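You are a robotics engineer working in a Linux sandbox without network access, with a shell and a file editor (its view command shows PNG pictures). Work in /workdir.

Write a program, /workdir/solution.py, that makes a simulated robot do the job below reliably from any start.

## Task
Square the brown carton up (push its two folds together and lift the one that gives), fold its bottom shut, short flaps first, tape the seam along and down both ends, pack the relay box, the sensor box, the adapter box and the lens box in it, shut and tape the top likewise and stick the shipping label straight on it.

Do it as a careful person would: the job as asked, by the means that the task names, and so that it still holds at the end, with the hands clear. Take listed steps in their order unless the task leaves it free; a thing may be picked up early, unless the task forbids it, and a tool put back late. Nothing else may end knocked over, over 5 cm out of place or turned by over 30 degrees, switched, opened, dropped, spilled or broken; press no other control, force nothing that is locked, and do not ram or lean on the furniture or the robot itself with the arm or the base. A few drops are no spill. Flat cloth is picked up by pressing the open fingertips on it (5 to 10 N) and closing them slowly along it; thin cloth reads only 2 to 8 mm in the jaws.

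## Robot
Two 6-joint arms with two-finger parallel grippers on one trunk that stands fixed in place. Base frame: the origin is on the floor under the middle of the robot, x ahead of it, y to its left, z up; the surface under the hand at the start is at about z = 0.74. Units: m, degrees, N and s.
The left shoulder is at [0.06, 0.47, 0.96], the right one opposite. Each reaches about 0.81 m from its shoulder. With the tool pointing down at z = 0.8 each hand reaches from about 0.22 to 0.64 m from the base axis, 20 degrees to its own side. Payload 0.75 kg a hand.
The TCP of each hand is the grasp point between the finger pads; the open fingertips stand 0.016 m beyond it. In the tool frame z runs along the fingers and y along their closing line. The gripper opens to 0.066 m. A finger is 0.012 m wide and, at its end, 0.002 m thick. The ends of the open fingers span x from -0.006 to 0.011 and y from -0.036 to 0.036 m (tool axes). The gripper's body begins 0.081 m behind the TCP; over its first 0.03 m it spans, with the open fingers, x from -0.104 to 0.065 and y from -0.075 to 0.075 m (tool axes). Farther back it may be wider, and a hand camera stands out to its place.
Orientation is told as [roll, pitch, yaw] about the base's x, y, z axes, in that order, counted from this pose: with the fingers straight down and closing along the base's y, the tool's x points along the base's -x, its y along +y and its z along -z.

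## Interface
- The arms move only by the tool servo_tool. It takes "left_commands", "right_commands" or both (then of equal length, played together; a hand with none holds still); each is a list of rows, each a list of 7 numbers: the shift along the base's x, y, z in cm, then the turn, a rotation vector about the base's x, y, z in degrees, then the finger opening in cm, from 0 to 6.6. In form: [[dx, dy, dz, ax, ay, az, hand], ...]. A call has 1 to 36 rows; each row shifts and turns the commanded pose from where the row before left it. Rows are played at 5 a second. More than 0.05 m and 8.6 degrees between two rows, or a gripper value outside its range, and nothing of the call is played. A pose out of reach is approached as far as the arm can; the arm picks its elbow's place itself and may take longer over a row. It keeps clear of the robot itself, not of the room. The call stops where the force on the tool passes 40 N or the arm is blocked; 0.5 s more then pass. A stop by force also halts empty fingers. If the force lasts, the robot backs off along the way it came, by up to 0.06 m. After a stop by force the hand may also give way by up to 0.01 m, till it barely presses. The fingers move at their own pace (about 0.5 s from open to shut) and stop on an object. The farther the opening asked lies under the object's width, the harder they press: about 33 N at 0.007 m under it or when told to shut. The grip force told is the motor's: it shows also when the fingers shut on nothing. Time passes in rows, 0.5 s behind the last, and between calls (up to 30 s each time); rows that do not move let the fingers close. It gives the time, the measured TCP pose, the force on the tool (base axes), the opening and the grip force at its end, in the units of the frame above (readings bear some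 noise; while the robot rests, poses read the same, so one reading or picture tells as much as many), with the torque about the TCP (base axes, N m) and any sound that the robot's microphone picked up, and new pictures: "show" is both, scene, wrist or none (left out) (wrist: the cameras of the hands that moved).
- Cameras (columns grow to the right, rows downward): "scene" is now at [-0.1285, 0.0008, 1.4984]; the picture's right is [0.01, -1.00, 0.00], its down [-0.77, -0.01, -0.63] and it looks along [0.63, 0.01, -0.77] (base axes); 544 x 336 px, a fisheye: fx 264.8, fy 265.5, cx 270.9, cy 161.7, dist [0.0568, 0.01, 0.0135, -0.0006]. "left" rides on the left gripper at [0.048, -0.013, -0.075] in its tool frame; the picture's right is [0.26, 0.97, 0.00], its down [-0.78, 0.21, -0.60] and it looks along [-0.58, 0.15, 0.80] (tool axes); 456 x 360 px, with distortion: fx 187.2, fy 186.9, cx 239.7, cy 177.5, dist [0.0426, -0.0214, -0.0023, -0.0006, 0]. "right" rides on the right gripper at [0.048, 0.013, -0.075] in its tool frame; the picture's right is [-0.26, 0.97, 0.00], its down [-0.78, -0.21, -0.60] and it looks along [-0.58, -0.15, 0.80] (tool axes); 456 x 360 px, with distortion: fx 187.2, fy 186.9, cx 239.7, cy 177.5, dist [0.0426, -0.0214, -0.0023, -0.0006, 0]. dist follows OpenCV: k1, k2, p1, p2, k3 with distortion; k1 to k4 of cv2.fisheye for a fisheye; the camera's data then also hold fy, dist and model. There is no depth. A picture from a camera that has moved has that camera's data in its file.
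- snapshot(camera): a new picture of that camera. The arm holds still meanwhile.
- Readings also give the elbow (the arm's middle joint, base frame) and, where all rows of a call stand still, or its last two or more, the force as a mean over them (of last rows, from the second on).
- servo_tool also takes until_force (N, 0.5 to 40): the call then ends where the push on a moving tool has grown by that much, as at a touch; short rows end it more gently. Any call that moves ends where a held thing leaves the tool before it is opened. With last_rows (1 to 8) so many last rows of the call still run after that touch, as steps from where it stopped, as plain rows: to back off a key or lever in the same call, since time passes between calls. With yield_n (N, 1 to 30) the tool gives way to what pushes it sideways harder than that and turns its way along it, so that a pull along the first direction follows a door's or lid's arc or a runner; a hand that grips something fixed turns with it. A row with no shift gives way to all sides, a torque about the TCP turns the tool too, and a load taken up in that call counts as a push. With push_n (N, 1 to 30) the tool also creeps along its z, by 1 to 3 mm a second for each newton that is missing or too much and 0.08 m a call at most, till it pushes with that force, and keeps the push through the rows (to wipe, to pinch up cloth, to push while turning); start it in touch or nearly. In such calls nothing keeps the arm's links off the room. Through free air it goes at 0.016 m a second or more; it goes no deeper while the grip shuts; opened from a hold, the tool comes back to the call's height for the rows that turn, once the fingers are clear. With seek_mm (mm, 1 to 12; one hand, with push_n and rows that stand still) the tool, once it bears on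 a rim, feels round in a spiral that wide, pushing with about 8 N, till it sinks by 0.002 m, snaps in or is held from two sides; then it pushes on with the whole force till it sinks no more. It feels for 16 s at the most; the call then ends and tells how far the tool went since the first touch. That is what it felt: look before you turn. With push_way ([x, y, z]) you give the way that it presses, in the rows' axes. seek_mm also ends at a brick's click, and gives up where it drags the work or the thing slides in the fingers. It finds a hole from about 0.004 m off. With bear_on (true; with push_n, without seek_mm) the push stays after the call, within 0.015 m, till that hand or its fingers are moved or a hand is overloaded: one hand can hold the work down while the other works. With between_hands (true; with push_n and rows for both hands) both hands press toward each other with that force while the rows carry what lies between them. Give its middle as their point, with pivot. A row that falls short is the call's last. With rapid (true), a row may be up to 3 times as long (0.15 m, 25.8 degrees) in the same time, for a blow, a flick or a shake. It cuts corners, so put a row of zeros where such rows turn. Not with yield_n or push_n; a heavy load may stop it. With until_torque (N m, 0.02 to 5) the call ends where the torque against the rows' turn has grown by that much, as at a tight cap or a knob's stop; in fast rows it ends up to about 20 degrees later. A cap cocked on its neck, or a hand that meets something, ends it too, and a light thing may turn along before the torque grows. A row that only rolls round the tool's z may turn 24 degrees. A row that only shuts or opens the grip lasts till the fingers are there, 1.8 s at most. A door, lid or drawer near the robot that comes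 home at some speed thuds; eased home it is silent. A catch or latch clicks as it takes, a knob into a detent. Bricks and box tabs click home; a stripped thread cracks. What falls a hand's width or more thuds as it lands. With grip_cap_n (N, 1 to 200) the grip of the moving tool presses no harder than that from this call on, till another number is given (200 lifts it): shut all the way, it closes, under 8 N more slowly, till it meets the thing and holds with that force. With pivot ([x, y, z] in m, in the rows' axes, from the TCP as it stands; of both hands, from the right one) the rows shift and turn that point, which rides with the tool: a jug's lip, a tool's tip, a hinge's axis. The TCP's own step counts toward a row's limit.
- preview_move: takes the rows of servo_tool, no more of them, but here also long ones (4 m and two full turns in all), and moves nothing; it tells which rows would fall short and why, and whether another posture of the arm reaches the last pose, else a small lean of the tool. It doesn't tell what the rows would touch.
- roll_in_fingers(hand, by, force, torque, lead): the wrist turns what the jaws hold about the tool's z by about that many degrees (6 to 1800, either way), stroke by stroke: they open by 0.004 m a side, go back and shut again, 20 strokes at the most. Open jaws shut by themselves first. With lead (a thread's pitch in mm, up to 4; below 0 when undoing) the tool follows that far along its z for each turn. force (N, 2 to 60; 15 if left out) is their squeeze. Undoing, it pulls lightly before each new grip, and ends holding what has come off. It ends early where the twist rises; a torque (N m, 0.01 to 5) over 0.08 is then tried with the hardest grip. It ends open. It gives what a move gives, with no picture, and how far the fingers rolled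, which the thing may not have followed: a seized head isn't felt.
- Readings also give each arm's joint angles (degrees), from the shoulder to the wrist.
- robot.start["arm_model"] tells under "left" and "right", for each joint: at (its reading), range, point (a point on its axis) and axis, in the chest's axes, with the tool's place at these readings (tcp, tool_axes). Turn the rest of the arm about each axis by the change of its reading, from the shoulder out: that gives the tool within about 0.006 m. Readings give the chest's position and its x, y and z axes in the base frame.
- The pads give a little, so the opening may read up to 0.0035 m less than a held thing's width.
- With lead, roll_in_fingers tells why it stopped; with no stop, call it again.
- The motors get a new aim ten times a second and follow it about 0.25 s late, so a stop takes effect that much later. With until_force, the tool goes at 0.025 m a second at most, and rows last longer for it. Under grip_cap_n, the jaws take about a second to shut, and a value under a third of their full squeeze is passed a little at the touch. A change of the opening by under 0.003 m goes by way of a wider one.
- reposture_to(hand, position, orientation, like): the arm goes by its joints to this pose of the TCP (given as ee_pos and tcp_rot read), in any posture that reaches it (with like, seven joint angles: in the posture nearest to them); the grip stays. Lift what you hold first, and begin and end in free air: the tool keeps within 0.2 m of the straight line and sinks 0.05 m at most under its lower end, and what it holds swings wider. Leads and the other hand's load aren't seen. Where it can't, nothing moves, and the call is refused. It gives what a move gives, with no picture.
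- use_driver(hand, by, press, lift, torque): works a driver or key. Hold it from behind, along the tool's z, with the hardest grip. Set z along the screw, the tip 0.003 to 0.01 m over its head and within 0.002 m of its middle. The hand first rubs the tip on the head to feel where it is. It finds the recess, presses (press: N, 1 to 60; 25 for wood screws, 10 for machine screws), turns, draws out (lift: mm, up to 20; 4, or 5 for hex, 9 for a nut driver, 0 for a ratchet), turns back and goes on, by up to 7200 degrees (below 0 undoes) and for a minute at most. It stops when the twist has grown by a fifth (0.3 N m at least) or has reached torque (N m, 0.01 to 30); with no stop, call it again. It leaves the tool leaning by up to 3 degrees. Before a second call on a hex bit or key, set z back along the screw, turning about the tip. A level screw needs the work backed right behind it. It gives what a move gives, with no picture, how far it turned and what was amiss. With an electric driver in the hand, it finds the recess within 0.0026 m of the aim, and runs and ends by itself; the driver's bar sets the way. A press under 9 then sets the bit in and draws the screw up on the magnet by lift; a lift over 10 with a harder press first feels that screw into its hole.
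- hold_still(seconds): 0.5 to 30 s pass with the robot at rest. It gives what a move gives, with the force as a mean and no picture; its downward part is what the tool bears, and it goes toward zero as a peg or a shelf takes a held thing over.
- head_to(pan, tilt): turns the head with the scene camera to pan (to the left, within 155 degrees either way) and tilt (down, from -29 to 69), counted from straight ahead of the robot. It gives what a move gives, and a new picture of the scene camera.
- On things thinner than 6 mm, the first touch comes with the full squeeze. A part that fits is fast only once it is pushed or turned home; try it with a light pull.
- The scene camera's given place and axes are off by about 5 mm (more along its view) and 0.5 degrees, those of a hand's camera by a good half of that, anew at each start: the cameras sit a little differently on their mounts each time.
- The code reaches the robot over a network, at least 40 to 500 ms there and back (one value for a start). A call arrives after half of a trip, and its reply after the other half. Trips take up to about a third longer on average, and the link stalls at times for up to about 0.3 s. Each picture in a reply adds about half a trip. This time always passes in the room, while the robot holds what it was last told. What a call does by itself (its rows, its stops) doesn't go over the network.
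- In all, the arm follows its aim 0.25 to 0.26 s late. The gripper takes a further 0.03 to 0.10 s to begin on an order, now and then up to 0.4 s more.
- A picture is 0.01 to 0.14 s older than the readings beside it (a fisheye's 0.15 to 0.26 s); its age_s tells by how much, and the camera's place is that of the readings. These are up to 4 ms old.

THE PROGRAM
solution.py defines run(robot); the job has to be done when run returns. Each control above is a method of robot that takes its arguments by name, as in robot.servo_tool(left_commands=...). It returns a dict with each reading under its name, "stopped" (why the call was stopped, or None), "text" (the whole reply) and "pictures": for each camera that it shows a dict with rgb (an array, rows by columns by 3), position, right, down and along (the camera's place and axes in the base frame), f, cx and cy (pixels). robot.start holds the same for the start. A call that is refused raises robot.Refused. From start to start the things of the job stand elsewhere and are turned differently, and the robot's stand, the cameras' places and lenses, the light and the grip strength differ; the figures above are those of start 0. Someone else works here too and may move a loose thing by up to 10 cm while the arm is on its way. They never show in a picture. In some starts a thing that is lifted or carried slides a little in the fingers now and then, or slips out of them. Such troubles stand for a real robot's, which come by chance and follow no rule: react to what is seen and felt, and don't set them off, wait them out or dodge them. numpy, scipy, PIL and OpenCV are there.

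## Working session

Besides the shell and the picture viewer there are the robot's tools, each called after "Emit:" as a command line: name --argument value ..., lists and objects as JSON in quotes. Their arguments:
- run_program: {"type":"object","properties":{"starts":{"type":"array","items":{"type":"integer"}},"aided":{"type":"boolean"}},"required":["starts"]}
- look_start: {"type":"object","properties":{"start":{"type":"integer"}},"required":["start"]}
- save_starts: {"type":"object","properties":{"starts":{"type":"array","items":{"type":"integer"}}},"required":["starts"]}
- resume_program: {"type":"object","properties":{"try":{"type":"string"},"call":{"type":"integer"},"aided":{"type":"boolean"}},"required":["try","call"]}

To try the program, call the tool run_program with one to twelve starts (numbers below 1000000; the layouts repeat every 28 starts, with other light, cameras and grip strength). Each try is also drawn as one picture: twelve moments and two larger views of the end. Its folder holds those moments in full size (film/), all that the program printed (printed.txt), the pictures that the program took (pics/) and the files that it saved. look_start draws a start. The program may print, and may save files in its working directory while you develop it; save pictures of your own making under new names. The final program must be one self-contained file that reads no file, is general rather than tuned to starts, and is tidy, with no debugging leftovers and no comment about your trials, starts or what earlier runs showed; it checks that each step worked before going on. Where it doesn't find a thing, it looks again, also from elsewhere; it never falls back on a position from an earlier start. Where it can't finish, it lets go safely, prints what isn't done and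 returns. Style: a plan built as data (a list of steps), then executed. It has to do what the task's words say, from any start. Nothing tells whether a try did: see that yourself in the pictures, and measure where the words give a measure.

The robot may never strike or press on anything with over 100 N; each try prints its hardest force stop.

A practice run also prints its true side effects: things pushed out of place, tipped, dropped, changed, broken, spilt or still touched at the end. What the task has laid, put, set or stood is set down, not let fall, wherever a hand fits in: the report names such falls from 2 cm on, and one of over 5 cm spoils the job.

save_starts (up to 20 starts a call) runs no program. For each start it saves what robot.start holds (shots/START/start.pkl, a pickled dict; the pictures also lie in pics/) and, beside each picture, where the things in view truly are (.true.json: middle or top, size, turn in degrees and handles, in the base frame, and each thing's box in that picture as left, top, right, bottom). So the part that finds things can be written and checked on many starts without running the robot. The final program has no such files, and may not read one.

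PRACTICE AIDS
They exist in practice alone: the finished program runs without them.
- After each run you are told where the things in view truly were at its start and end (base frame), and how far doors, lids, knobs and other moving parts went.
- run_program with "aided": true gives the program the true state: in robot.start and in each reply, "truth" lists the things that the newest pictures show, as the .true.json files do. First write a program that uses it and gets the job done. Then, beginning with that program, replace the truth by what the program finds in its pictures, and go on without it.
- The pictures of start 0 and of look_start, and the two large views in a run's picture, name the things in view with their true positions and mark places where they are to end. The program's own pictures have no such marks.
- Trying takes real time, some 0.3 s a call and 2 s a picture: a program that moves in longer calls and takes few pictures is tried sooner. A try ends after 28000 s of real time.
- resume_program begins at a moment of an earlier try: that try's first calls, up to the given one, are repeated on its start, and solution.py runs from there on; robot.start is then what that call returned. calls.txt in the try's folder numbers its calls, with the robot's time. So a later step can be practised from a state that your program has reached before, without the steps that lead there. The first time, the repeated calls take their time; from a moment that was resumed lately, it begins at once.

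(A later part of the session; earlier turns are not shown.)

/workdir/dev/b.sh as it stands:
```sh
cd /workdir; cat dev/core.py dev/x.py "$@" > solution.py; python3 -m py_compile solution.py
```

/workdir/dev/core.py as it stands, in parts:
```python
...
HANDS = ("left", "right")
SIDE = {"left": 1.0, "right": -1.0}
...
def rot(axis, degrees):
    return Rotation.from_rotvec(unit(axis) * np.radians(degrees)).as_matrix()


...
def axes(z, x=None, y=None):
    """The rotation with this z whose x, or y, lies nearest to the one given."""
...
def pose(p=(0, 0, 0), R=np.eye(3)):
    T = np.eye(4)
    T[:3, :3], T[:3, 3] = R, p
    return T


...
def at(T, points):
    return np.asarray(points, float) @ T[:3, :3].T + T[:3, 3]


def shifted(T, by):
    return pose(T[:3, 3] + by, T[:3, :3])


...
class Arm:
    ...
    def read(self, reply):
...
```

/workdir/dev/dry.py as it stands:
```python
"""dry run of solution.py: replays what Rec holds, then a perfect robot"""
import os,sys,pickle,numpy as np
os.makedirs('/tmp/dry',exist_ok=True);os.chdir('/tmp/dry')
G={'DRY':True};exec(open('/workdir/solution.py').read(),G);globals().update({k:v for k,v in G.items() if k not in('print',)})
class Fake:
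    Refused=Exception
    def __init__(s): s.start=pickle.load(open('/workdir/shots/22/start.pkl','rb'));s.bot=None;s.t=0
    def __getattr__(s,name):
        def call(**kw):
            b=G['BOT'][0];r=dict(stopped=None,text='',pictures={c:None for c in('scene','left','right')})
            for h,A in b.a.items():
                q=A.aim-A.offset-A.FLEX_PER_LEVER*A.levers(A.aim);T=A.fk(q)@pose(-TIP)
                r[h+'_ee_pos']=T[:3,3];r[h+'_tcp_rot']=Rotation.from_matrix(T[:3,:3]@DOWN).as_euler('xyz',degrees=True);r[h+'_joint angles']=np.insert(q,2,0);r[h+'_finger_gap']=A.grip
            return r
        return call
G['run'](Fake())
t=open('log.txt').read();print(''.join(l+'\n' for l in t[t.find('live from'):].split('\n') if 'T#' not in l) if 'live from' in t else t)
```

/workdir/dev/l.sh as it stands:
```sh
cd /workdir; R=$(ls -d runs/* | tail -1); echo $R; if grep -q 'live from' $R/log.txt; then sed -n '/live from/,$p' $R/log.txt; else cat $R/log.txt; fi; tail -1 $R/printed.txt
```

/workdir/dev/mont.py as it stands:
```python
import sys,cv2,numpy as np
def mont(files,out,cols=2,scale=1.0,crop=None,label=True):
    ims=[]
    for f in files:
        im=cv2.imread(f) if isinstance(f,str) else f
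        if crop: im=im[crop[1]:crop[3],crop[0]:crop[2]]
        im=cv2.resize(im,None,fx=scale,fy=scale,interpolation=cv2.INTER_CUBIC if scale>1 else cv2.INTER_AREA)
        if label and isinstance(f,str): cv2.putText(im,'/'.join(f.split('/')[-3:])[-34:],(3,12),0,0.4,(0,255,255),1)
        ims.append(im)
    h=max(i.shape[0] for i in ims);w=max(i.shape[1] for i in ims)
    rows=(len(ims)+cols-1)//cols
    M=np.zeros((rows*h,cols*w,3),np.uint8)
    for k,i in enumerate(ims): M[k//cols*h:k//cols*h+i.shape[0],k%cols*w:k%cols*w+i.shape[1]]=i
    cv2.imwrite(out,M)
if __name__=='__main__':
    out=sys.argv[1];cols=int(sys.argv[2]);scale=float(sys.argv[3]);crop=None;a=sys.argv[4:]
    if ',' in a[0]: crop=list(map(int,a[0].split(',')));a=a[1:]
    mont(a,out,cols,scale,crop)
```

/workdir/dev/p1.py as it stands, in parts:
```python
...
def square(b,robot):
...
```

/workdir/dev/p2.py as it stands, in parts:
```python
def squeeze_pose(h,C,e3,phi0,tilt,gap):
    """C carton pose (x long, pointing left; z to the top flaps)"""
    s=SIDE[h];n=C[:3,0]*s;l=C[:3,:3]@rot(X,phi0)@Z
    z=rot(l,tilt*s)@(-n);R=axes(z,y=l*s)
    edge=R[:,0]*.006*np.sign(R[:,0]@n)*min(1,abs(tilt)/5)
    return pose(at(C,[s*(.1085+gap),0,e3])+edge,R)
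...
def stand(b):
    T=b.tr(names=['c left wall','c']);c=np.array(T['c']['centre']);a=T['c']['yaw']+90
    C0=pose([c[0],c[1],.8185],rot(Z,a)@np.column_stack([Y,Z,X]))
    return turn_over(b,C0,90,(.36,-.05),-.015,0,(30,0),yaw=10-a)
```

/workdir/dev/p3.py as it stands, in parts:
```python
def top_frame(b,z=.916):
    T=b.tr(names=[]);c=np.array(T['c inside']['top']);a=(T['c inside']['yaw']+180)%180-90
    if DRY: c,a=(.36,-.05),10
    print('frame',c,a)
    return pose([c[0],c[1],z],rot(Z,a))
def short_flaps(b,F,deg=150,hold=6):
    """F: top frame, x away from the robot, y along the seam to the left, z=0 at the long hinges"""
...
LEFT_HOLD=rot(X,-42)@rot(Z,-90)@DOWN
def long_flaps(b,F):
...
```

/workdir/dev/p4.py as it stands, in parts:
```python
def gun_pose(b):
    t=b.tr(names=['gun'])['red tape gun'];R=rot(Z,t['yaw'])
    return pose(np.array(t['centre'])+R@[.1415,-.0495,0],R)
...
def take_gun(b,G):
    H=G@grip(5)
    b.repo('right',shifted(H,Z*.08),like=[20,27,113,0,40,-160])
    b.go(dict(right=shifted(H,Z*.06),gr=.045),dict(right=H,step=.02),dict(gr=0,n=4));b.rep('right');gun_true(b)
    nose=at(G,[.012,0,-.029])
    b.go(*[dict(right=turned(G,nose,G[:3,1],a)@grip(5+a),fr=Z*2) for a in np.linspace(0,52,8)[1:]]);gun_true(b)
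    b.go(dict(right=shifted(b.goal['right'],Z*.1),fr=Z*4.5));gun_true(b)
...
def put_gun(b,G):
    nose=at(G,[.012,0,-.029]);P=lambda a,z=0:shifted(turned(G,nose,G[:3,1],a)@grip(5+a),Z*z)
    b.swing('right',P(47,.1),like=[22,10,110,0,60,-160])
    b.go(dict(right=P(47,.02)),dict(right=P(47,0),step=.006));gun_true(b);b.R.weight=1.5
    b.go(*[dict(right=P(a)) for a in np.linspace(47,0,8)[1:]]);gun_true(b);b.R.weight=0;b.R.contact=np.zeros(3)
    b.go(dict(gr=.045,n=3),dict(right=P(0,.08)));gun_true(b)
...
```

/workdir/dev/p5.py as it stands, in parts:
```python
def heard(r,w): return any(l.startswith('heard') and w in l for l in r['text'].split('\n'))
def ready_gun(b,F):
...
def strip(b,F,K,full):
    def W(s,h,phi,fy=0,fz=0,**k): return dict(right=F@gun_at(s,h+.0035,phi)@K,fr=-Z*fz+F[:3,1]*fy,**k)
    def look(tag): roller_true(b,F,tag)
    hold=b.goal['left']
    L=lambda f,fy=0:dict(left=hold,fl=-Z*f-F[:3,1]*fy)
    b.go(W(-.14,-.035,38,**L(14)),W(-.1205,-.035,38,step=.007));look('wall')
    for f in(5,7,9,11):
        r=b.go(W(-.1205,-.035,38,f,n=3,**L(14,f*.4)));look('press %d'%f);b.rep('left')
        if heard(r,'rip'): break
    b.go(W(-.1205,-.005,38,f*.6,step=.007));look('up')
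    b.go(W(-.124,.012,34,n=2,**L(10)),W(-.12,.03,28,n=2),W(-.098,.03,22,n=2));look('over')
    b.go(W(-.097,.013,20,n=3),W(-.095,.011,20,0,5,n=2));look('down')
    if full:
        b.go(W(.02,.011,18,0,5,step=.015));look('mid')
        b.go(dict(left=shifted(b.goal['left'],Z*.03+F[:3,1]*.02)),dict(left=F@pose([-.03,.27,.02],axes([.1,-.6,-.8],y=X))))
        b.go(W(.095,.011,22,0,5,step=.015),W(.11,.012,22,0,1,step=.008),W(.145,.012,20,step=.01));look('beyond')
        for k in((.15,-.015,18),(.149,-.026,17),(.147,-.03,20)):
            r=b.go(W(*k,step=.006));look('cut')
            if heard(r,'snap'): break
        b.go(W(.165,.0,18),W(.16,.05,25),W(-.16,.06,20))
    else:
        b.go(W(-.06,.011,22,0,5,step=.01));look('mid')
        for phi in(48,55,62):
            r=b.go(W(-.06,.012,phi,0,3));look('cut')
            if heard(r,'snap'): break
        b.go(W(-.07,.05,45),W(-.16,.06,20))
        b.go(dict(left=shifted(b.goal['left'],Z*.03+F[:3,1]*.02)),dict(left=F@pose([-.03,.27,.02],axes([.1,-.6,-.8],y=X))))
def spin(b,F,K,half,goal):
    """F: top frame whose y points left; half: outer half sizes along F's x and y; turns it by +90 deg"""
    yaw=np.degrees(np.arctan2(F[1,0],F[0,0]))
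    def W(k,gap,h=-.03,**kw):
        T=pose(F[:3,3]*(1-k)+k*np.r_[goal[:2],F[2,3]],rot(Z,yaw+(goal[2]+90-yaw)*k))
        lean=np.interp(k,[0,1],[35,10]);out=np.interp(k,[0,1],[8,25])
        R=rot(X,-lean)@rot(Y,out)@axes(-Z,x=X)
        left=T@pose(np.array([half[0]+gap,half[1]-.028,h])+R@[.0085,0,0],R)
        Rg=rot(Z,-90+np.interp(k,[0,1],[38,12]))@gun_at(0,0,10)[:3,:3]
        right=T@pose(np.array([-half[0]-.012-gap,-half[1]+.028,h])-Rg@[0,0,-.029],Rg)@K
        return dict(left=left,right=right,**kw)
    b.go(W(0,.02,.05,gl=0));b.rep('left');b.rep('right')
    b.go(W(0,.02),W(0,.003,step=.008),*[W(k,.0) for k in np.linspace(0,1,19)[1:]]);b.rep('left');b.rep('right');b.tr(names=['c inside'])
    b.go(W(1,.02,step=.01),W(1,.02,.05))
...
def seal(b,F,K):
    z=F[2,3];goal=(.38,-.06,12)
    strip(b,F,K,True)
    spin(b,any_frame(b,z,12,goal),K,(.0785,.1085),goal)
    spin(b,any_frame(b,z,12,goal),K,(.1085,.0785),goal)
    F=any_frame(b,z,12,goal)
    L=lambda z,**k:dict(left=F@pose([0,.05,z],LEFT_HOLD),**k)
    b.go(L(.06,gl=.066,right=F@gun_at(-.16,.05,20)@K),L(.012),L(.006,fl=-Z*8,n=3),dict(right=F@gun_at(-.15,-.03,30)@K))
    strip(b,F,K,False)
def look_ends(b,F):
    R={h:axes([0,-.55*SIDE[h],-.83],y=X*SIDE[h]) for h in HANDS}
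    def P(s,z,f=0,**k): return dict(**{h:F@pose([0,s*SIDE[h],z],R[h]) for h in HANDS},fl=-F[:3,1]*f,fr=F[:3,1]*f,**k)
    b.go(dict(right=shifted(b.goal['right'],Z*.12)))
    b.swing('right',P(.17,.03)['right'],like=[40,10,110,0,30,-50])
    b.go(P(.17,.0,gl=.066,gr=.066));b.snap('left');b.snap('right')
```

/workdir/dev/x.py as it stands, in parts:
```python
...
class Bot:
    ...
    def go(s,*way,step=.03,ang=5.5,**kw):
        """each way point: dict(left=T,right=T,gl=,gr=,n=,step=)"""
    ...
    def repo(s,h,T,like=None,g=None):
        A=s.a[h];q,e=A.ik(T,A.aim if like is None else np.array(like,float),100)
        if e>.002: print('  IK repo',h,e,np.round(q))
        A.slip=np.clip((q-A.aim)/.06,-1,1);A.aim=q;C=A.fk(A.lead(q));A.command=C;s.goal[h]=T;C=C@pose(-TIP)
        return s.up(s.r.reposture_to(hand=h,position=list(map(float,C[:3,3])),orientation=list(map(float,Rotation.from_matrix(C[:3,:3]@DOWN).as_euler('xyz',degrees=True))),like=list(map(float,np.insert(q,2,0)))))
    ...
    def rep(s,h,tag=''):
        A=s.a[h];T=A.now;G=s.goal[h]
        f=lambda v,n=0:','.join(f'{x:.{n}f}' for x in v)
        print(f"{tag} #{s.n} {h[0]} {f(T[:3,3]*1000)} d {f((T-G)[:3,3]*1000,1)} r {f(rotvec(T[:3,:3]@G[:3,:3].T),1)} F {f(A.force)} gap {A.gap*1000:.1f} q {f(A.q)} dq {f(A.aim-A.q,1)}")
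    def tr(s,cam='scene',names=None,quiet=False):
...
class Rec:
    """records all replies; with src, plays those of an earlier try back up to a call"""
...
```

```bash
cd /workdir; sh dev/l.sh | cut -c1-130 | sed 's/bbF:90 fbF:90//; s/tNone//'; R=$(ls -d runs/* | tail -1); python3 dev/mont.py view/a.png 3 1 $(ls $R/pics/*.png | tail -3)
```

```text
runs/034_start22
------- live from here
   T#69  ftF:2 c inside:[0.372, -0.036, 0.911] y-76 
before roller true [  -0.8 -131.4  -26. ] phi 16.6 model [  -0.  -134.   -28.5] gap 21.8
   T#71  ftF:2 c inside:[0.372, -0.036, 0.911] y-76 
wall roller true [  -1.8 -121.6  -43.4] phi 37.6 model [  -2.  -123.5  -35.9] gap 21.8
   T#73  ftF:2 c inside:[0.372, -0.036, 0.911] y-76 
press 5 roller true [  -0.5 -117.7  -43.7] phi 37.5 model [  -2.9 -118.3  -34.3] gap 21.8
 #73 l 353,37,922 d 0.7,1.2,0.4 r -0.1,0.1,0.3 F -2,8,22 gap 65.6 q 48,15,105,45,31,-65 dq 0.2,0.1,-0.2,-0.3,0.1,0.1
   T#75  ftF:2 c inside:[0.372, -0.036, 0.911] y-76 
press 7 roller true [  -1.6 -117.6  -45.4] phi 36.7 model [  -4.1 -116.6  -34.5] gap 22.1
 #75 l 353,37,922 d 0.6,1.2,0.4 r -0.1,0.1,0.4 F -1,9,23 gap 65.6 q 48,15,105,45,30,-65 dq 0.1,0.2,-0.3,-0.2,0.2,-0.0
   T#77  ftF:2 c inside:[0.372, -0.036, 0.911] y-76 
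press 9 roller true [  -3.7 -117.1  -49.2] phi 35.4 model [  -6.7 -113.8  -34.2] gap 22.4
 #77 l 353,37,922 d 0.5,1.0,0.5 r -0.1,0.1,0.4 F -0,8,26 gap 65.6 q 48,15,105,45,30,-65 dq 0.1,0.2,-0.2,-0.2,0.2,-0.1
  ! 78 ['heard: rip']
   T#79  ftF:2 c inside:[0.372, -0.036, 0.911] y-76 
press 11 roller true [  -2.9 -118.2  -52.4] phi 33.4 model [  -7.  -107.8  -30.6] gap 23.0
 #79 l 353,37,922 d 0.6,1.0,0.5 r -0.1,0.1,0.4 F -0,10,25 gap 65.6 q 48,15,105,45,31,-65 dq 0.1,0.2,-0.2,-0.2,0.2,-0.1
   T#81  ftF:2 c inside:[0.372, -0.036, 0.911] y-76 
up roller true [  -2.9 -117.1  -24.5] phi 34.3 model [  -5.8 -107.9   -3.8] gap 23.0
   T#83  ftF:2 c inside:[0.372, -0.036, 0.911] y-76 
over roller true [  2.3 -97.8  22.1] phi 22.1 model [ -0.3 -98.   31.9] gap 21.8
  ! 84 ['heard: snap, rip']
   T#85  ftF:2 c inside:[0.372, -0.036, 0.911] y-76 
down roller true [  0.8 -81.1  11.9] phi 25.4 model [  1.4 -94.6  12.4] gap 22.4
  ! 86 ['heard: rip, rip']
   T#87  ftF:2 c inside:[0.372, -0.036, 0.911] y-76 
mid roller true [-1.6 37.8 11.8] phi 24.3 model [ 0.4 21.  11.7] gap 22.7
  ! 89 ['heard: rip']
   T#90  c inside:[0.374, -0.038, 0.911] y-76 
beyond roller true [ -1.8 150.2   0.9] phi 21.4 model [ -0.8 146.2  11.4] gap 21.8
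  ! 91 ['heard: snap']
   T#92  c inside:[0.374, -0.038, 0.911] y-76 
cut roller true [  0.5 156.7 -18.3] phi 20.1 model [  0.7 153.   -8.2] gap 21.8
   T#94 c inside:[0.374, -0.038, 0.911] y-76 
frame [ 0.374 -0.038  0.911] 14.0
 #95 l 459,66,964 d 0.4,0.6,-0.6 r 0.0,-0.1,0.3 F -12,9,-2 gap 0.0 q 35,27,75,33,60,-145 dq 0.0,0.1,-0.3,0.1,0.3,-0.1
 #95 r 228,-189,1139 d -1.0,0.8,-0.3 r 0.1,0.3,0.2 F -0,-12,-13 gap 21.8 q 82,-3,84,-39,108,114 dq -0.0,-0.0,0.1,-0.3,0.1,0.1
 #96 l 285,7,883 d 1.3,-0.8,0.2 r -0.0,-0.0,-0.2 F -4,13,0 gap 0.0 q 66,20,99,-6,35,-11 dq 0.2,-0.2,0.3,-0.3,-0.0,0.6
 #96 r 492,-205,1060 d -0.5,-0.3,0.4 r 0.1,-0.1,-0.2 F -12,-8,-11 gap 21.8 q 30,3,93,6,45,7 dq -0.0,0.2,-0.2,0.1,0.2,-0.3
   T#97 c inside:[0.387, -0.058, 0.911] y11 
   T#99 c inside:[0.387, -0.058, 0.911] y11 
frame [ 0.387 -0.058  0.911] 11.0
 #100 l 513,17,965 d 1.2,0.0,-0.1 r 0.0,0.2,0.3 F -20,13,-4 gap 0.0 q 36,48,37,30,75,-138 dq 0.1,-0.4,0.8,0.0,-0.3,-0.5
 #100 r 198,-178,1139 d -1.3,0.4,-0.8 r 0.4,0.3,0.3 F -0,-13,-14 gap 21.8 q 87,-0,81,-38,113,120 dq -0.1,0.3,-0.3,-0.4,0.4,-0.2
 #101 l 308,45,882 d 1.1,1.3,-0.7 r 0.4,0.1,-0.0 F 8,-10,-2 gap 0.0 q 60,16,105,-3,33,-18 dq 0.2,-0.1,0.2,0.1,-0.5,0.2
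 #101 r 469,-240,1061 d -1.0,-0.3,1.3 r -0.3,-0.3,-0.3 F -11,-5,-11 gap 21.8 q 27,-4,101,8,45,3 dq -0.4,0.3,-0.1,1.1,0.0,-1.0
   T#102 c inside:[0.389, -0.055, 0.911] y96 
   T#104 c inside:[0.389, -0.055, 0.911] y96 
frame [ 0.389 -0.055  0.911] 6.0
   T#107  c inside:[0.39, -0.055, 0.911] y96 
wall roller true [   5.5 -124.6  -47.8] phi 36.5 model [   1.2 -126.8  -36.1] gap 22.1
   T#109  c inside:[0.39, -0.055, 0.911] y96 
press 5 roller true [   5.6 -125.6  -54.5] phi 33.8 model [  -1.6 -120.3  -34.4] gap 22.4
 #109 l 386,-4,922 d 1.7,0.9,0.3 r -0.2,0.1,0.4 F 3,2,24 gap 65.9 q 47,25,89,41,37,-64 dq 0.2,0.0,-0.1,-0.4,0.1,0.1
   T#111  c inside:[0.39, -0.055, 0.911] y96 
press 7 roller true [   4.7 -124.4  -55.7] phi 33.2 model [  -3.4 -117.8  -33.6] gap 22.7
 #111 l 386,-4,922 d 1.7,0.8,0.4 r -0.3,0.1,0.4 F 1,2,25 gap 65.9 q 47,25,89,42,37,-64 dq 0.2,0.1,-0.2,-0.6,0.2,0.3
   T#113  c inside:[0.39, -0.055, 0.911] y96 
press 9 roller true [   3.8 -123.3  -56.7] phi 33.2 model [  -5.1 -116.1  -34.2] gap 23.0
 #113 l 386,-5,922 d 1.7,0.7,0.4 r -0.3,0.1,0.4 F 2,3,26 gap 65.9 q 47,25,89,42,37,-64 dq 0.2,0.0,-0.1,-0.6,0.2,0.2
   T#115  c inside:[0.39, -0.055, 0.911] y96 
press 11 roller true [   2.7 -123.5  -58.3] phi 32.4 model [  -5.9 -114.1  -33. ] gap 23.4
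 #115 l 386,-5,922 d 1.7,0.7,0.4 r -0.3,0.1,0.4 F -2,9,22 gap 65.9 q 47,25,89,42,37,-64 dq 0.2,0.0,-0.1,-0.6,0.2,0.2
  ! 116 ['heard: rip']
   T#117  c inside:[0.39, -0.055, 0.911] y96 
up roller true [  -1.1 -124.1  -32.3] phi 32.0 model [  -7.5 -113.2   -5.5] gap 23.7
   T#119  c inside:[0.39, -0.055, 0.911] y96 
over roller true [ 11.2 -94.9  19.6] phi 22.3 model [  1.1 -97.   32.9] gap 21.8
  ! 120 ['heard: snap, rip']
   T#121  c inside:[0.39, -0.055, 0.911] y96 
down roller true [ 12.5 -74.   12.3] phi 26.5 model [  2.4 -91.4  14.7] gap 22.7
  ! 122 ['heard: rip']
   T#123  c inside:[0.39, -0.055, 0.911] y96 
mid roller true [ 10.  -37.8  13.4] phi 29.2 model [ -0.1 -58.8  12.5] gap 22.7
  ! 124 ['heard: rip']
   T#125  c inside:[0.39, -0.055, 0.911] y96 
cut roller true [ -5.5 -45.   16.5] phi 52.9 model [ -0.1 -62.2  12. ] gap 22.7
   T#127  c inside:[0.39, -0.055, 0.911] y96 
cut roller true [ -5.  -47.5  25.3] phi 60.6 model [  7.9 -63.5  18.6] gap 23.0
   T#129  c inside:[0.39, -0.055, 0.911] y96 
cut roller true [ -4.  -52.4  35.2] phi 69.8 model [ 12.4 -67.9  20.7] gap 23.4
  ! 130 ['heard: snap']
   T#134 bbF:90 c inside:[0.387, -0.052, 0.911] y96  lw:92
 gun c [ 47.6 -20.8  32. ] h [ -6.7  -5.4 -44. ] tilt 49 yaw 0.0 [0.539, -0.309, 0.869] gap 21.8
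   T#136 c inside:[0.387, -0.052, 0.911] y96  lw:92
 gun c [ 62.1 -20.  -11.2] h [-30.4  -4.1 -21.6] tilt 1 yaw 2.0 [0.475, -0.312, 0.771] gap 21.8
   T#138 bbF:90 c inside:[0.387, -0.052, 0.911] y96  lw:92
 gun c [ 54.6 -17.6  70.4] h [-38.   -0.3  62.1] tilt 0 yaw 3.0 [0.475, -0.313, 0.769] gap 44.8
   T#139 
frame [ 0.387 -0.052  0.911] 6.0
```

View /workdir/view/a.png

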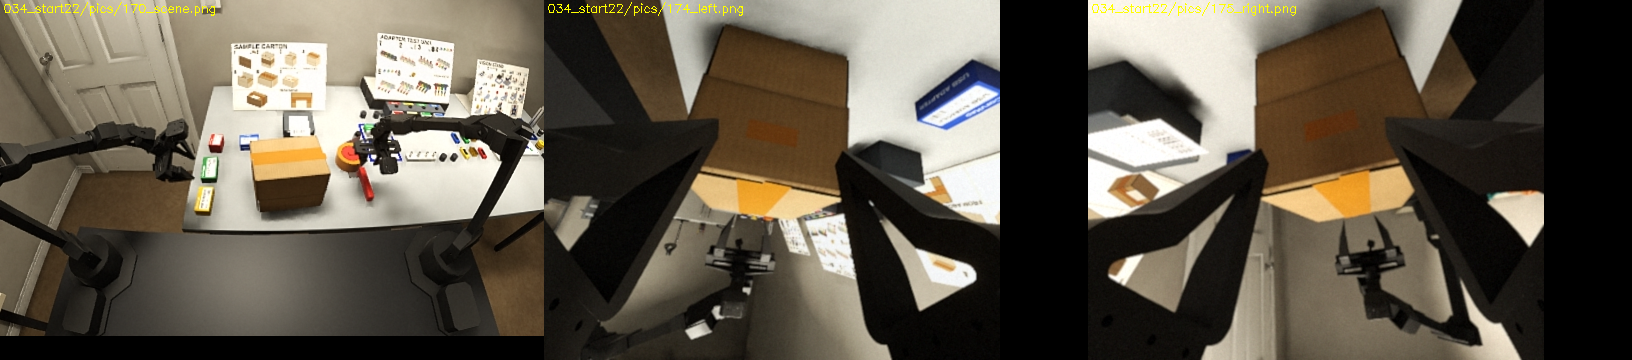

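```bash
cd /workdir
python3 - <<'E'
s=open('dev/p5.py').read()
a=s.index("    b.go(W(-.14,-.035,38");e=s.index("def spin")
s=s[:a]+'''    b.go(W(-.14,-.025,46,**L(14)),W(-.1205,-.025,46,step=.007));look('wall')
    for f in(7,9,11,13,15):
        r=b.go(W(-.1205,-.025,46,f,n=3,**L(14,f*.3)));look('press %d'%f)
        if heard(r,'rip'): break
    b.go(W(-.1205,-.025,46,f+1.5,n=2),W(-.1205,.005,44,f+1.5,step=.005));look('up')
    b.go(W(-.1205,.035,38,f+1.5,step=.005));look('up2')
    b.go(W(-.105,.035,20,n=3,**L(10)));look('over')
    b.go(W(-.105,.015,12,n=3),W(-.103,.011,12,0,5,n=3));look('down')
    b.go(W(-.03,.011,15,0,5,step=.012));look('mid')
    b.go(W(.0,.011,15,0,5,step=.012),dict(left=shifted(b.goal['left'],Z*.03+F[:3,1]*.02)),dict(left=F@pose([-.03,.27,.02],axes([.1,-.6,-.8],y=X))))
    b.go(W(.095,.011,22,0,5,step=.015),W(.11,.012,22,0,1,step=.008),W(.145,.012,20,step=.01));look('beyond')
    for k in((.15,-.015,18),(.149,-.026,17),(.147,-.03,20)):
        r=b.go(W(*k,step=.006));look('cut')
        if heard(r,'snap'): break
    b.go(W(.165,.0,18),W(.16,.05,25),W(-.16,.06,20))
'''+s[e:]
s=s.replace("F@pose([0,.05,z],LEFT_HOLD)","F@pose([0,.075,z],LEFT_HOLD)")
open('dev/p5.py','w').write(s)
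E
cat > dev/p6.py <<'E'
def flip(b,F,goal=(.38,-.05),yaw=10):
    C0=F@pose([0,0,-.0505],np.column_stack([Y,X,-Z]));a0=np.degrees(np.arctan2(F[1,0],F[0,0]))
    def Cat(s,lift):
        R=rot(Z,(yaw-a0)*s)@rot(C0[:3,0],SG*180*s)@C0[:3,:3];C=pose(C0[:3,3]*(1-s)+s*np.r_[goal,0],R)
        C[2,3]+=.74+lift-at(C,[[a*.1085,c*.0785,d] for a in(-1,1) for c in(-1,1) for d in(-.054,.1255)])[:,2].min();return C
    def W(s,lift,gap,**k):
        C=Cat(s,lift);t=TL*np.interp(s,[0,1],(30,-30))
        f=C[:3,0]*(8 if gap<0 else 0);gap=max(gap,-.001)
        return dict(left=squeeze_pose('left',C,.02,PH,t,gap),right=squeeze_pose('right',C,.02,PH,t,gap),fl=-f,fr=f,**k)
    w=W(0,0,.025)
    b.repo('left',shifted(w['left'],Z*.1),like=LK[0]);b.repo('right',shifted(w['right'],Z*.1),like=LK[1])
    b.go(dict(**w,gl=.045,gr=0),W(0,0,.003,step=.01),W(0,0,-.008,n=4))
    b.rep('left');b.rep('right');b.tr(names=['c inside'])
    b.go(W(0,.015,-.008,step=.01),*[W(s,.015,-.008) for s in np.linspace(0,.5,10)[1:]]);b.rep('left');b.rep('right');b.tr(names=['c','c inside'])
    b.go(*[W(s,.015,-.008) for s in np.linspace(.5,1,10)[1:]]);b.rep('left');b.rep('right');b.tr(names=['c','c inside'])
    b.go(W(1,-.001,-.008,step=.005),W(1,-.001,.004,n=3),W(1,.01,.035),W(1,.16,.05))
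    b.rep('left');b.rep('right');b.tr()
SG,PH,TL=1,-90,1
LK=[33,31,110,95,47,-134],[22,27,119,90,53,-140]
def spread(b,F):
    def S(al,off=-.0055,dz=0,**k):
        a=np.radians(al);w={}
        for h in HANDS:
            s=SIDE[h];d=np.array([0,-s*np.sin(a),np.cos(a)]);n=np.array([0,s*np.cos(a),np.sin(a)])
            w[h]=F@pose(np.array([0,s*.105,-.0035+dz])+.05*d+off*n,axes([0,-s*np.sin(np.radians(8-al*.15)),-1],x=-s*Y))
        return dict(**w,**k)
    w=S(0,-.02,.07)
    b.repo('left',shifted(w['left'],Y*.05),like=[35,10,90,0,80,-55]);b.repo('right',shifted(w['right'],-Y*.05),like=[35,10,90,0,80,-55])
    b.go(dict(**w,gl=0,gr=0),S(0,-.02),S(0,step=.008),*[S(a) for a in np.linspace(0,-90,10)[1:]]);b.rep('left');b.rep('right');b.tr()
    b.go(S(-90,-.03),S(-70,-.06),S(-70,-.06,.05));b.tr()
    def L(al,off=-.0055,dz=0,**k):
        a=np.radians(al);w={}
        for h in HANDS:
            s=-SIDE[h];d=np.array([-s*np.sin(a),0,np.cos(a)]);n=np.array([s*np.cos(a),0,np.sin(a)])
            w[h]=F@pose(np.array([s*.075,0,dz])+.052*d+off*n,axes([0,s*.55,-.83],x=s*Y))
        return dict(**w,**k)
    b.go(L(0,-.02,.07),L(0,-.02),L(0,step=.008),*[L(a) for a in np.linspace(0,-85,10)[1:]]);b.rep('left');b.rep('right');b.tr()
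    b.go(L(-85,-.03),L(-60,-.05),L(-60,-.05,.06))
    b.go(dict(left=shifted(b.goal['left'],Y*.15),right=shifted(b.goal['right'],-Y*.2-X*.1)));b.tr()
E
cat > dev/m.py <<'E'
def run(robot):
    robot=Rec(robot,'029_start22',69)
    b=Bot(robot)
    square(b,robot)
    C=stand(b)
    F=top_frame(b)
    short_flaps(b,F)
    long_flaps(b,F)
    G=gun_pose(b)
    take_gun(b,G)
    F=top_frame(b)
    K=ready_gun(b,F)
    seal(b,F,K)
    put_gun(b,G)
    F=top_frame(b)
    look_ends(b,F)
    flip(b,F)
    F=top_frame(b,.8445)
    spread(b,F)
E
sh dev/b.sh dev/p[1-6].py dev/m.py; python3 dev/dry.py 2>&1 | cut -c1-150 | grep -A40 "gap 45"
```

```text
 gun c [  29.8  -85.4 -180.1] h [  39.6  -76.3 -274.6] tilt 90 yaw 104.0 [0.424, -0.249, 1.015] gap 45.0
frame (0.36, -0.05) 10
 #161 l 341,59,840 d -0.0,0.0,0.0 r -0.0,-0.0,0.0 F -1,4,16 gap 45.0 q 43,25,123,122,38,-149 dq 0.0,0.0,0.0,-0.0,0.0,0.0
 #161 r 379,-159,840 d -0.0,-0.0,-0.0 r -0.0,0.0,0.0 F -10,-6,-11 gap 0.0 q 20,29,115,79,60,-138 dq 0.0,0.0,-0.0,0.0,-0.0,0.0
 #163 l 332,52,834 d 0.0,-0.0,0.0 r -0.0,-0.0,0.0 F -1,4,16 gap 45.0 q 41,45,123,140,81,-83 dq 0.0,0.0,0.0,-0.0,-0.0,0.0
 #163 r 369,-159,833 d -0.0,-0.0,-0.0 r -0.0,0.0,0.0 F -10,-6,-11 gap 0.0 q 16,48,113,95,88,-71 dq 0.0,0.0,-0.0,0.0,0.0,0.0
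 #165 l 361,59,824 d -0.0,0.0,-0.0 r 0.0,-0.0,0.0 F -1,4,16 gap 45.0 q 40,30,120,121,40,29 dq 0.0,0.0,0.0,-0.0,0.0,0.0
 #165 r 399,-159,824 d -0.0,-0.0,-0.0 r -0.0,0.0,0.0 F -10,-6,-11 gap 0.0 q 19,34,110,78,61,41 dq 0.0,0.0,-0.0,0.0,-0.0,0.0
 #167 l 352,109,969 d -0.0,0.0,-0.0 r -0.0,-0.0,0.0 F -1,4,16 gap 45.0 q 34,3,124,87,39,66 dq 0.0,0.0,-0.0,-0.0,0.0,0.0
 #167 r 408,-209,969 d -0.0,-0.0,-0.0 r -0.0,0.0,0.0 F -10,-6,-11 gap 0.0 q 11,15,107,65,74,62 dq 0.0,0.0,-0.0,0.0,0.0,0.0
frame (0.36, -0.05) 10
  IK repo left 0.1227076526413382 [  52.   19.   80.    4.   74. -174.]
  IK left call 172 way 0 0.1155 [  54.   23.   74.    4.   76. -174.]
 #172 l 334,104,846 d 1.0,1.7,-0.5 r -3.0,16.8,46.8 F -1,4,16 gap 0.0 q 48,18,109,17,37,-174 dq 0.0,0.0,-0.0,-0.0,0.0,0.0
 #172 r 387,-203,846 d -0.0,-0.0,-0.0 r -0.0,-0.0,0.0 F -10,-6,-11 gap 0.0 q 29,18,108,25,49,93 dq 0.0,0.0,-0.0,0.0,0.0,0.0
  IK left call 174 way 0 0.1675 [  48.   15.  107.   16.   41. -174.]
  IK left call 176 way 0 0.1301 [  53.   15.   89.   11.   58. -174.]
 #176 l 236,-71,854 d 0.8,0.6,-0.3 r -2.5,14.2,21.9 F -1,4,16 gap 0.0 q 70,29,94,13,25,-174 dq 0.0,0.0,-0.0,-0.0,0.0,0.0
 #176 r 484,-28,854 d 0.0,-0.0,-0.0 r -0.0,-0.0,0.0 F -10,-6,-11 gap 0.0 q 36,48,59,34,62,103 dq 0.0,0.0,-0.0,0.0,0.0,0.0
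  IK left call 178 way 0 0.0873 [  70.   27.   92.   12.   29. -174.]
  IK left call 179 way 0 0.095 [  65.   18.   87.   12.   43. -174.]
```

```bash
cd /workdir; sed -i "s/Y\*.05),like=\[35,10,90,0,80,-55\]);b.repo('right',shifted(w\['right'\],-Y\*.05),like=\[35,10,90,0,80,-55\])/Y*.05),like=[35,10,90,0,80,135]);b.repo('right',shifted(w['right'],-Y*.05),like=[35,10,90,0,80,95])/; s/L(0,-.02,.07),L(0,-.02)/L(0,-.025,.07),L(0,-.025)/" dev/p6.py; sh dev/b.sh dev/p[1-6].py dev/m.py; python3 dev/dry.py 2>&1 | cut -c1-150 | grep "IK\|#17"
```

```text
 #172 l 333,103,846 d -0.0,-0.0,-0.0 r 0.0,-0.0,0.0 F -1,4,16 gap 0.0 q 48,18,108,17,37,136 dq 0.0,0.0,-0.0,-0.0,0.0,0.0
 #172 r 387,-203,846 d -0.0,-0.0,-0.0 r -0.0,-0.0,0.0 F -10,-6,-11 gap 0.0 q 29,18,108,25,49,93 dq 0.0,0.0,-0.0,0.0,0.0,0.0
 #176 l 236,-72,855 d -0.0,0.0,-0.0 r 0.0,0.0,0.0 F -1,4,16 gap 0.0 q 70,29,94,13,25,159 dq 0.0,0.0,-0.0,-0.0,0.0,0.0
 #176 r 484,-28,854 d 0.0,-0.0,-0.0 r -0.0,-0.0,0.0 F -10,-6,-11 gap 0.0 q 36,48,59,34,62,103 dq 0.0,0.0,-0.0,0.0,0.0,0.0
```

Emit:
resume_program --try "029_start22" --call 69 --aided true

```text
start 22: the program crashed; ended at 249 s after 90 calls; force stops 1, the hardest at 40 N; side effects: ship carton right is still touched; ship carton left is still touched; ship gun is still touched; picture: runs/035_start22/film.png
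truly, at the start (base frame, m): brown carton middle [0.41, 0.03, 0.742], turned -90.0 degrees; relay box middle [0.47, 0.22, 0.755], turned 3.0 degrees; brown carton inside top [0.365, 0.03, 0.818], turned -90.0 degrees; sensor box middle [0.335, 0.22, 0.756], turned -2.0 degrees; adapter box middle [0.605, 0.08, 0.757], turned -86.0 degrees; lens box middle [0.595, 0.21, 0.762], turned -5.0 degrees; shipping label middle [0.635, -0.115, 0.815], turned -90.0 degrees; brown carton back bottom flap middle [0.321, -0.12, 0.751], turned to 0.0 degrees (shut 90.0, open 0.0); brown carton back wall middle [0.41, -0.12, 0.751], turned to 178.0 degrees (shut 90.0, open 0.0); brown carton front bottom flap middle [0.321, 0.03, 0.742], turned to 0.0 degrees (shut 90.0, open 0.0); brown carton left bottom flap middle [0.325, 0.06, 0.748], turned to 0.0 degrees (shut 90.0, open 0.0); brown carton back top flap middle [0.499, -0.12, 0.751], turned to 0.0 degrees (shut 90.0, open 0.0); brown carton left wall middle [0.41, 0.06, 0.748], turned to 2.0 degrees (shut 90.0, open 0.0); brown carton front top flap middle [0.499, 0.03, 0.742], turned to 0.0 degrees (shut 90.0, open 0.0); brown carton left top flap middle [0.495, 0.06, 0.748], turned to 0.0 degrees (shut 90.0, open 0.0); red tape gun middle [0.459, -0.313, 0.769], turned 5.0 degrees
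truly, at the end (base frame, m): brown carton middle [0.316, -0.064, 0.795], turned 103.0 degrees; relay box middle [0.47, 0.22, 0.755], turned 3.0 degrees; sensor box middle [0.335, 0.22, 0.756], turned -2.0 degrees; adapter box middle [0.605, 0.08, 0.757], turned -86.0 degrees; lens box middle [0.595, 0.21, 0.762], turned -5.0 degrees; shipping label middle [0.635, -0.115, 0.815], turned -90.0 degrees; brown carton right wall middle [0.368, 0.055, 0.792], turned to 92.4 degrees (shut 90.0, open 0.0); brown carton left wall middle [0.416, -0.153, 0.798], turned to 92.4 degrees (shut 90.0, open 0.0); brown carton left top flap middle [0.416, -0.151, 0.883], turned to -0.0 degrees (shut 90.0, open 0.0); brown carton right top flap middle [0.367, 0.057, 0.877], turned to 0.0 degrees (shut 90.0, open 0.0); brown carton right bottom flap middle [0.375, 0.016, 0.747], turned to 90.0 degrees (shut 90.0, open 0.0); brown carton left bottom flap middle [0.409, -0.117, 0.751], turned to 90.0 degrees (shut 90.0, open 0.0); brown carton back wall middle [0.467, -0.035, 0.795], turned to 87.6 degrees (shut 90.0, open 0.0); brown carton front bottom flap middle [0.354, -0.056, 0.745], turned to 90.3 degrees (shut 90.0, open 0.0); brown carton back top flap middle [0.467, -0.033, 0.884], turned to 0.2 degrees (shut 90.0, open 0.0); brown carton front top flap middle [0.317, -0.061, 0.884], turned to 1.3 degrees (shut 90.0, open 0.0)
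truly, parts that move: brown carton back bottom flap turns from 90 (shut) to 0 (open) degrees: 0 at the start, 0 to 90.3 on the way, 90.2 at the end; brown carton back wall turns from 90 (shut) to 0 (open) degrees: 178 at the start, 87.6 to 178 on the way, 87.6 at the end; brown carton front bottom flap turns from 90 (shut) to 0 (open) degrees: 0 at the start, 0 to 90.3 on the way, 90.3 at the end; brown carton left bottom flap turns from 90 (shut) to 0 (open) degrees: 0 at the start, 0 to 90 on the way, 90 at the end; brown carton back top flap turns from 90 (shut) to 0 (open) degrees: 0 at the start, -0.4 to 0.6 on the way, 0.2 at the end; brown carton left wall turns from 90 (shut) to 0 (open) degrees: 2 at the start, 2 to 92.4 on the way, 92.4 at the end; brown carton front top flap turns from 90 (shut) to 0 (open) degrees: 0 at the start, 0 to 2.5 on the way, 1.3 at the end; brown carton left top flap turns from 90 (shut) to 0 (open) degrees: 0 at the start, 0 to 0 on the way, -0 at the end
Traceback (most recent call last):
  File "solution.py", line 580, in run
    F=top_frame(b,.8445)
  File "solution.py", line 336, in top_frame
    T=b.tr(names=[]);c=np.array(T['c inside']['top']);a=(T['c inside']['yaw']+180)%180-90
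                                ~^^^^^^^^^^^^
KeyError: 'c inside'
```

```bash
cd /workdir; sh dev/l.sh | cut -c1-150 | sed 's/bbF:90 fbF:90//; s/tNone//' | grep -v "T#.*c inside:\[[^]]*\] y-*[0-9]* *$"; R=$(ls -d runs/* | tail -1); python3 dev/mont.py view/a.png 3 1 $(ls $R/pics/*.png | tail -12)
```

```text
runs/035_start22
------- live from here
before roller true [  -0.8 -131.4  -26. ] phi 16.6 model [  -0.  -134.   -28.5] gap 21.8
wall roller true [   0.7 -122.6  -29.1] phi 46.0 model [  -1.2 -122.7  -25.7] gap 21.8
press 7 roller true [  -2.7 -117.8  -30.8] phi 45.3 model [  -4.2 -115.6  -24.2] gap 21.8
  ! 74 ['heard: rip']
press 9 roller true [  -1.8 -118.4  -34.1] phi 43.9 model [  -4.1 -113.4  -22.6] gap 22.1
up roller true [  -5.1 -117.2  -11. ] phi 40.5 model [  -8.7 -108.4    4.9] gap 22.7
up2 roller true [  -8.6 -104.8   31.2] phi 37.9 model [-10.  -99.9  42.7] gap 22.1
over roller true [  -2.7 -107.9   30.2] phi 19.9 model [  -0.4 -104.6   35.1] gap 21.8
  ! 82 ['heard: rip']
down roller true [ -2.6 -91.7  11.4] phi 16.8 model [   1.4 -103.2   12.6] gap 22.4
  ! 84 ['heard: rip, rip']
mid roller true [ -2.5 -15.8  12.4] phi 20.5 model [  0.6 -30.1  12.3] gap 22.4
  ! 87 ['heard: rip']
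beyond roller true [ -4.1 150.7   2.1] phi 21.6 model [ -1.6 146.   10.6] gap 21.8
  ! 89 ['heard: snap']
cut roller true [ -4.7 156.7 -18.8] phi 20.4 model [ -1.3 152.3  -9.7] gap 21.8
frame [ 0.374 -0.041  0.911] 14.0
 #93 l 460,64,965 d 1.1,1.2,-0.3 r 0.1,0.1,0.2 F -12,9,-2 gap 0.0 q 35,28,74,33,61,-145 dq 0.2,-0.1,0.1,0.0,-0.2,-0.1
 #93 r 228,-192,1138 d -1.6,1.2,-1.7 r 0.2,0.4,0.2 F -0,-12,-13 gap 21.8 q 82,-3,85,-39,108,114 dq -0.1,0.0,-0.1,-0.5,0.2,-0.2
 #94 l 286,8,885 d 1.8,0.4,2.1 r 0.2,-0.1,-0.3 F -5,13,-1 gap 0.0 q 66,20,99,-6,35,-11 dq 0.2,0.1,0.3,-0.2,-0.5,0.8
 #94 r 493,-205,1060 d 0.7,-0.4,0.1 r -0.4,-0.1,0.2 F -13,-6,-10 gap 21.8 q 30,3,92,6,46,6 dq -0.0,-0.1,0.3,0.3,-0.3,0.1
frame [ 0.389 -0.06   0.911] 10.0
 #98 l 516,13,963 d 1.3,-0.1,-2.3 r 0.1,-0.2,0.1 F -21,15,-5 gap 0.0 q 36,51,32,30,78,-138 dq 0.0,-0.2,-0.1,0.1,0.4,0.2
 #98 r 197,-176,1138 d -2.3,1.8,-1.5 r 0.2,0.4,0.2 F 0,-13,-13 gap 21.8 q 87,1,80,-38,114,121 dq -0.2,-0.1,0.0,-0.5,0.2,-0.3
 #99 l 309,45,882 d 2.1,1.2,-0.7 r 0.2,-0.1,-0.2 F 5,-8,-5 gap 0.0 q 60,16,105,-2,32,-18 dq 0.3,-0.1,0.1,-0.2,-0.1,0.7
 #99 r 469,-241,1059 d -0.6,-0.5,-0.9 r -0.1,-0.1,-0.2 F -11,-5,-11 gap 21.8 q 26,-4,101,9,44,2 dq -0.1,0.2,-0.4,0.5,0.3,-0.4
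frame [ 0.388 -0.056  0.911] 6.0
wall roller true [   5.7 -123.2  -42.9] phi 43.5 model [   1.3 -126.1  -28. ] gap 22.4
press 7 roller true [   4.7 -124.5  -53. ] phi 40.0 model [  -3.2 -118.9  -25.8] gap 23.0
press 9 roller true [   1.5 -123.2  -53. ] phi 40.0 model [  -4.6 -117.   -25.7] gap 23.4
press 11 roller true [   1.3 -124.3  -55.8] phi 39.2 model [  -5.2 -116.8  -25.7] gap 23.7
press 13 roller true [   1.2 -124.7  -55.3] phi 39.0 model [  -6.5 -115.7  -25.2] gap 23.7
press 15 roller true [   1.3 -124.1  -56. ] phi 38.7 model [  -5.7 -113.5  -22.8] gap 24.6
up roller true [ -10.4 -124.   -34.2] phi 34.9 model [ -13.7 -105.6    6. ] gap 26.2
up2 roller true [-12.1 -84.   33.3] phi 41.5 model [-17.8 -91.1  49.1] gap 22.1
over roller true [   3.8 -103.2   18.4] phi 19.8 model [  -1.7 -102.9   35. ] gap 21.8
  ! 122 ['heard: rip']
down roller true [ -7.5 -75.7  11.8] phi 20.8 model [   1.7 -100.    13.8] gap 23.4
  ! 124 ['heard: rip']
mid roller true [-7.9 -3.4 12. ] phi 23.3 model [  0.4 -27.6  13.7] gap 23.4
  ! 126 ['heard: rip']
  ! 127 ['heard: rip, snap']
beyond roller true [-10.7 152.3  -4. ] phi 21.5 model [ -1.9 146.2  10.9] gap 21.8
cut roller true [ -6.1 160.5 -19.4] phi 20.7 model [  0.6 154.8  -3.5] gap 21.8
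cut roller true [ -8.  164.9 -19.3] phi 21.3 model [  2.8 157.2  -4.4] gap 21.8
cut roller true [ -8.8 168.4 -13.4] phi 26.3 model [  3.1 156.4  -1.8] gap 22.1
   T#138 c inside:[0.389, -0.056, 0.911] y96  lw:92
 gun c [ 52.1 -21.1  34. ] h [ -3.2  -5.  -42.2] tilt 49 yaw 1.0 [0.542, -0.31, 0.868] gap 21.8
   T#140 c inside:[0.389, -0.056, 0.911] y96  lw:92
 gun c [ 67.5 -19.9 -13.4] h [-25.8  -3.8 -24.8] tilt 2 yaw 2.0 [0.481, -0.312, 0.773] gap 21.8
   T#142 bbF:90 c inside:[0.389, -0.056, 0.911] y96  lw:92
 gun c [ 59.2 -16.8  69.7] h [-34.4  -0.7  61.2] tilt 0 yaw 2.0 [0.48, -0.313, 0.769] gap 44.8
   T#143 
frame [ 0.389 -0.056  0.911] 6.0
 #151 l 383,57,841 d 5.7,2.8,0.7 r 0.2,0.2,1.2 F -10,22,8 gap 45.1 q 37,29,114,107,40,-138 dq 0.4,0.2,0.1,-0.2,0.7,-0.6
 #151 r 403,-168,840 d 2.4,-2.6,-0.7 r -0.1,0.1,-0.3 F -10,-19,6 gap 0.0 q 18,30,113,80,59,-137 dq 0.4,-0.1,0.2,0.3,-0.0,-0.2
 #153 l 351,53,828 d 1.0,2.7,-5.7 r 0.9,0.3,0.3 F 4,10,3 gap 45.4 q 38,47,119,135,79,-80 dq 0.3,-0.4,-0.2,0.1,0.5,0.2
 #153 r 380,-165,833 d 0.8,-2.9,-0.7 r -0.2,0.1,-0.1 F 5,-12,4 gap 0.0 q 15,48,112,96,88,-70 dq 0.5,0.0,-0.1,0.4,0.1,-0.1
   T#154 c:[0.393, -0.049, 0.755] y98 t1
 #155 l 360,61,820 d -0.4,2.2,-3.9 r 0.6,0.2,0.0 F -11,19,4 gap 45.4 q 40,30,120,120,40,29 dq 0.1,-0.3,-0.1,0.2,0.2,0.1
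 #155 r 407,-161,829 d 7.8,-2.4,5.5 r 0.2,-1.6,-0.3 F -5,-14,10 gap 0.0 q 18,34,110,78,61,40 dq 0.6,0.6,0.6,0.2,0.2,0.4
   T#156 c:[0.312, -0.062, 0.797] y102 t90
  ! 157 ['stopped in row 5 (right hand): the force on the tool passed its limit at 40 N (the readings are from after the stop); the commanded pose is 
 #157 l 364,61,816 d 0.0,0.0,0.0 r 0.0,0.0,0.0 F 1,-1,-0 gap 45.1 q 40,32,120,123,42,26 dq 0.0,0.0,0.0,0.0,0.0,0.0
 #157 r 413,-162,830 d 0.0,0.0,0.0 r 0.0,0.0,0.0 F 0,-0,2 gap 0.0 q 18,34,109,79,61,42 dq 0.0,0.0,0.0,0.0,0.0,0.0
   T#158 c:[0.316, -0.064, 0.795] y103 t90 btF:0 bw:88 fbF:90 ftF:1 lbF:90 ltF:-0 lw:92 rbF:90 rtF:0 rw:92
   T#159 
KeyError: 'c inside'
```

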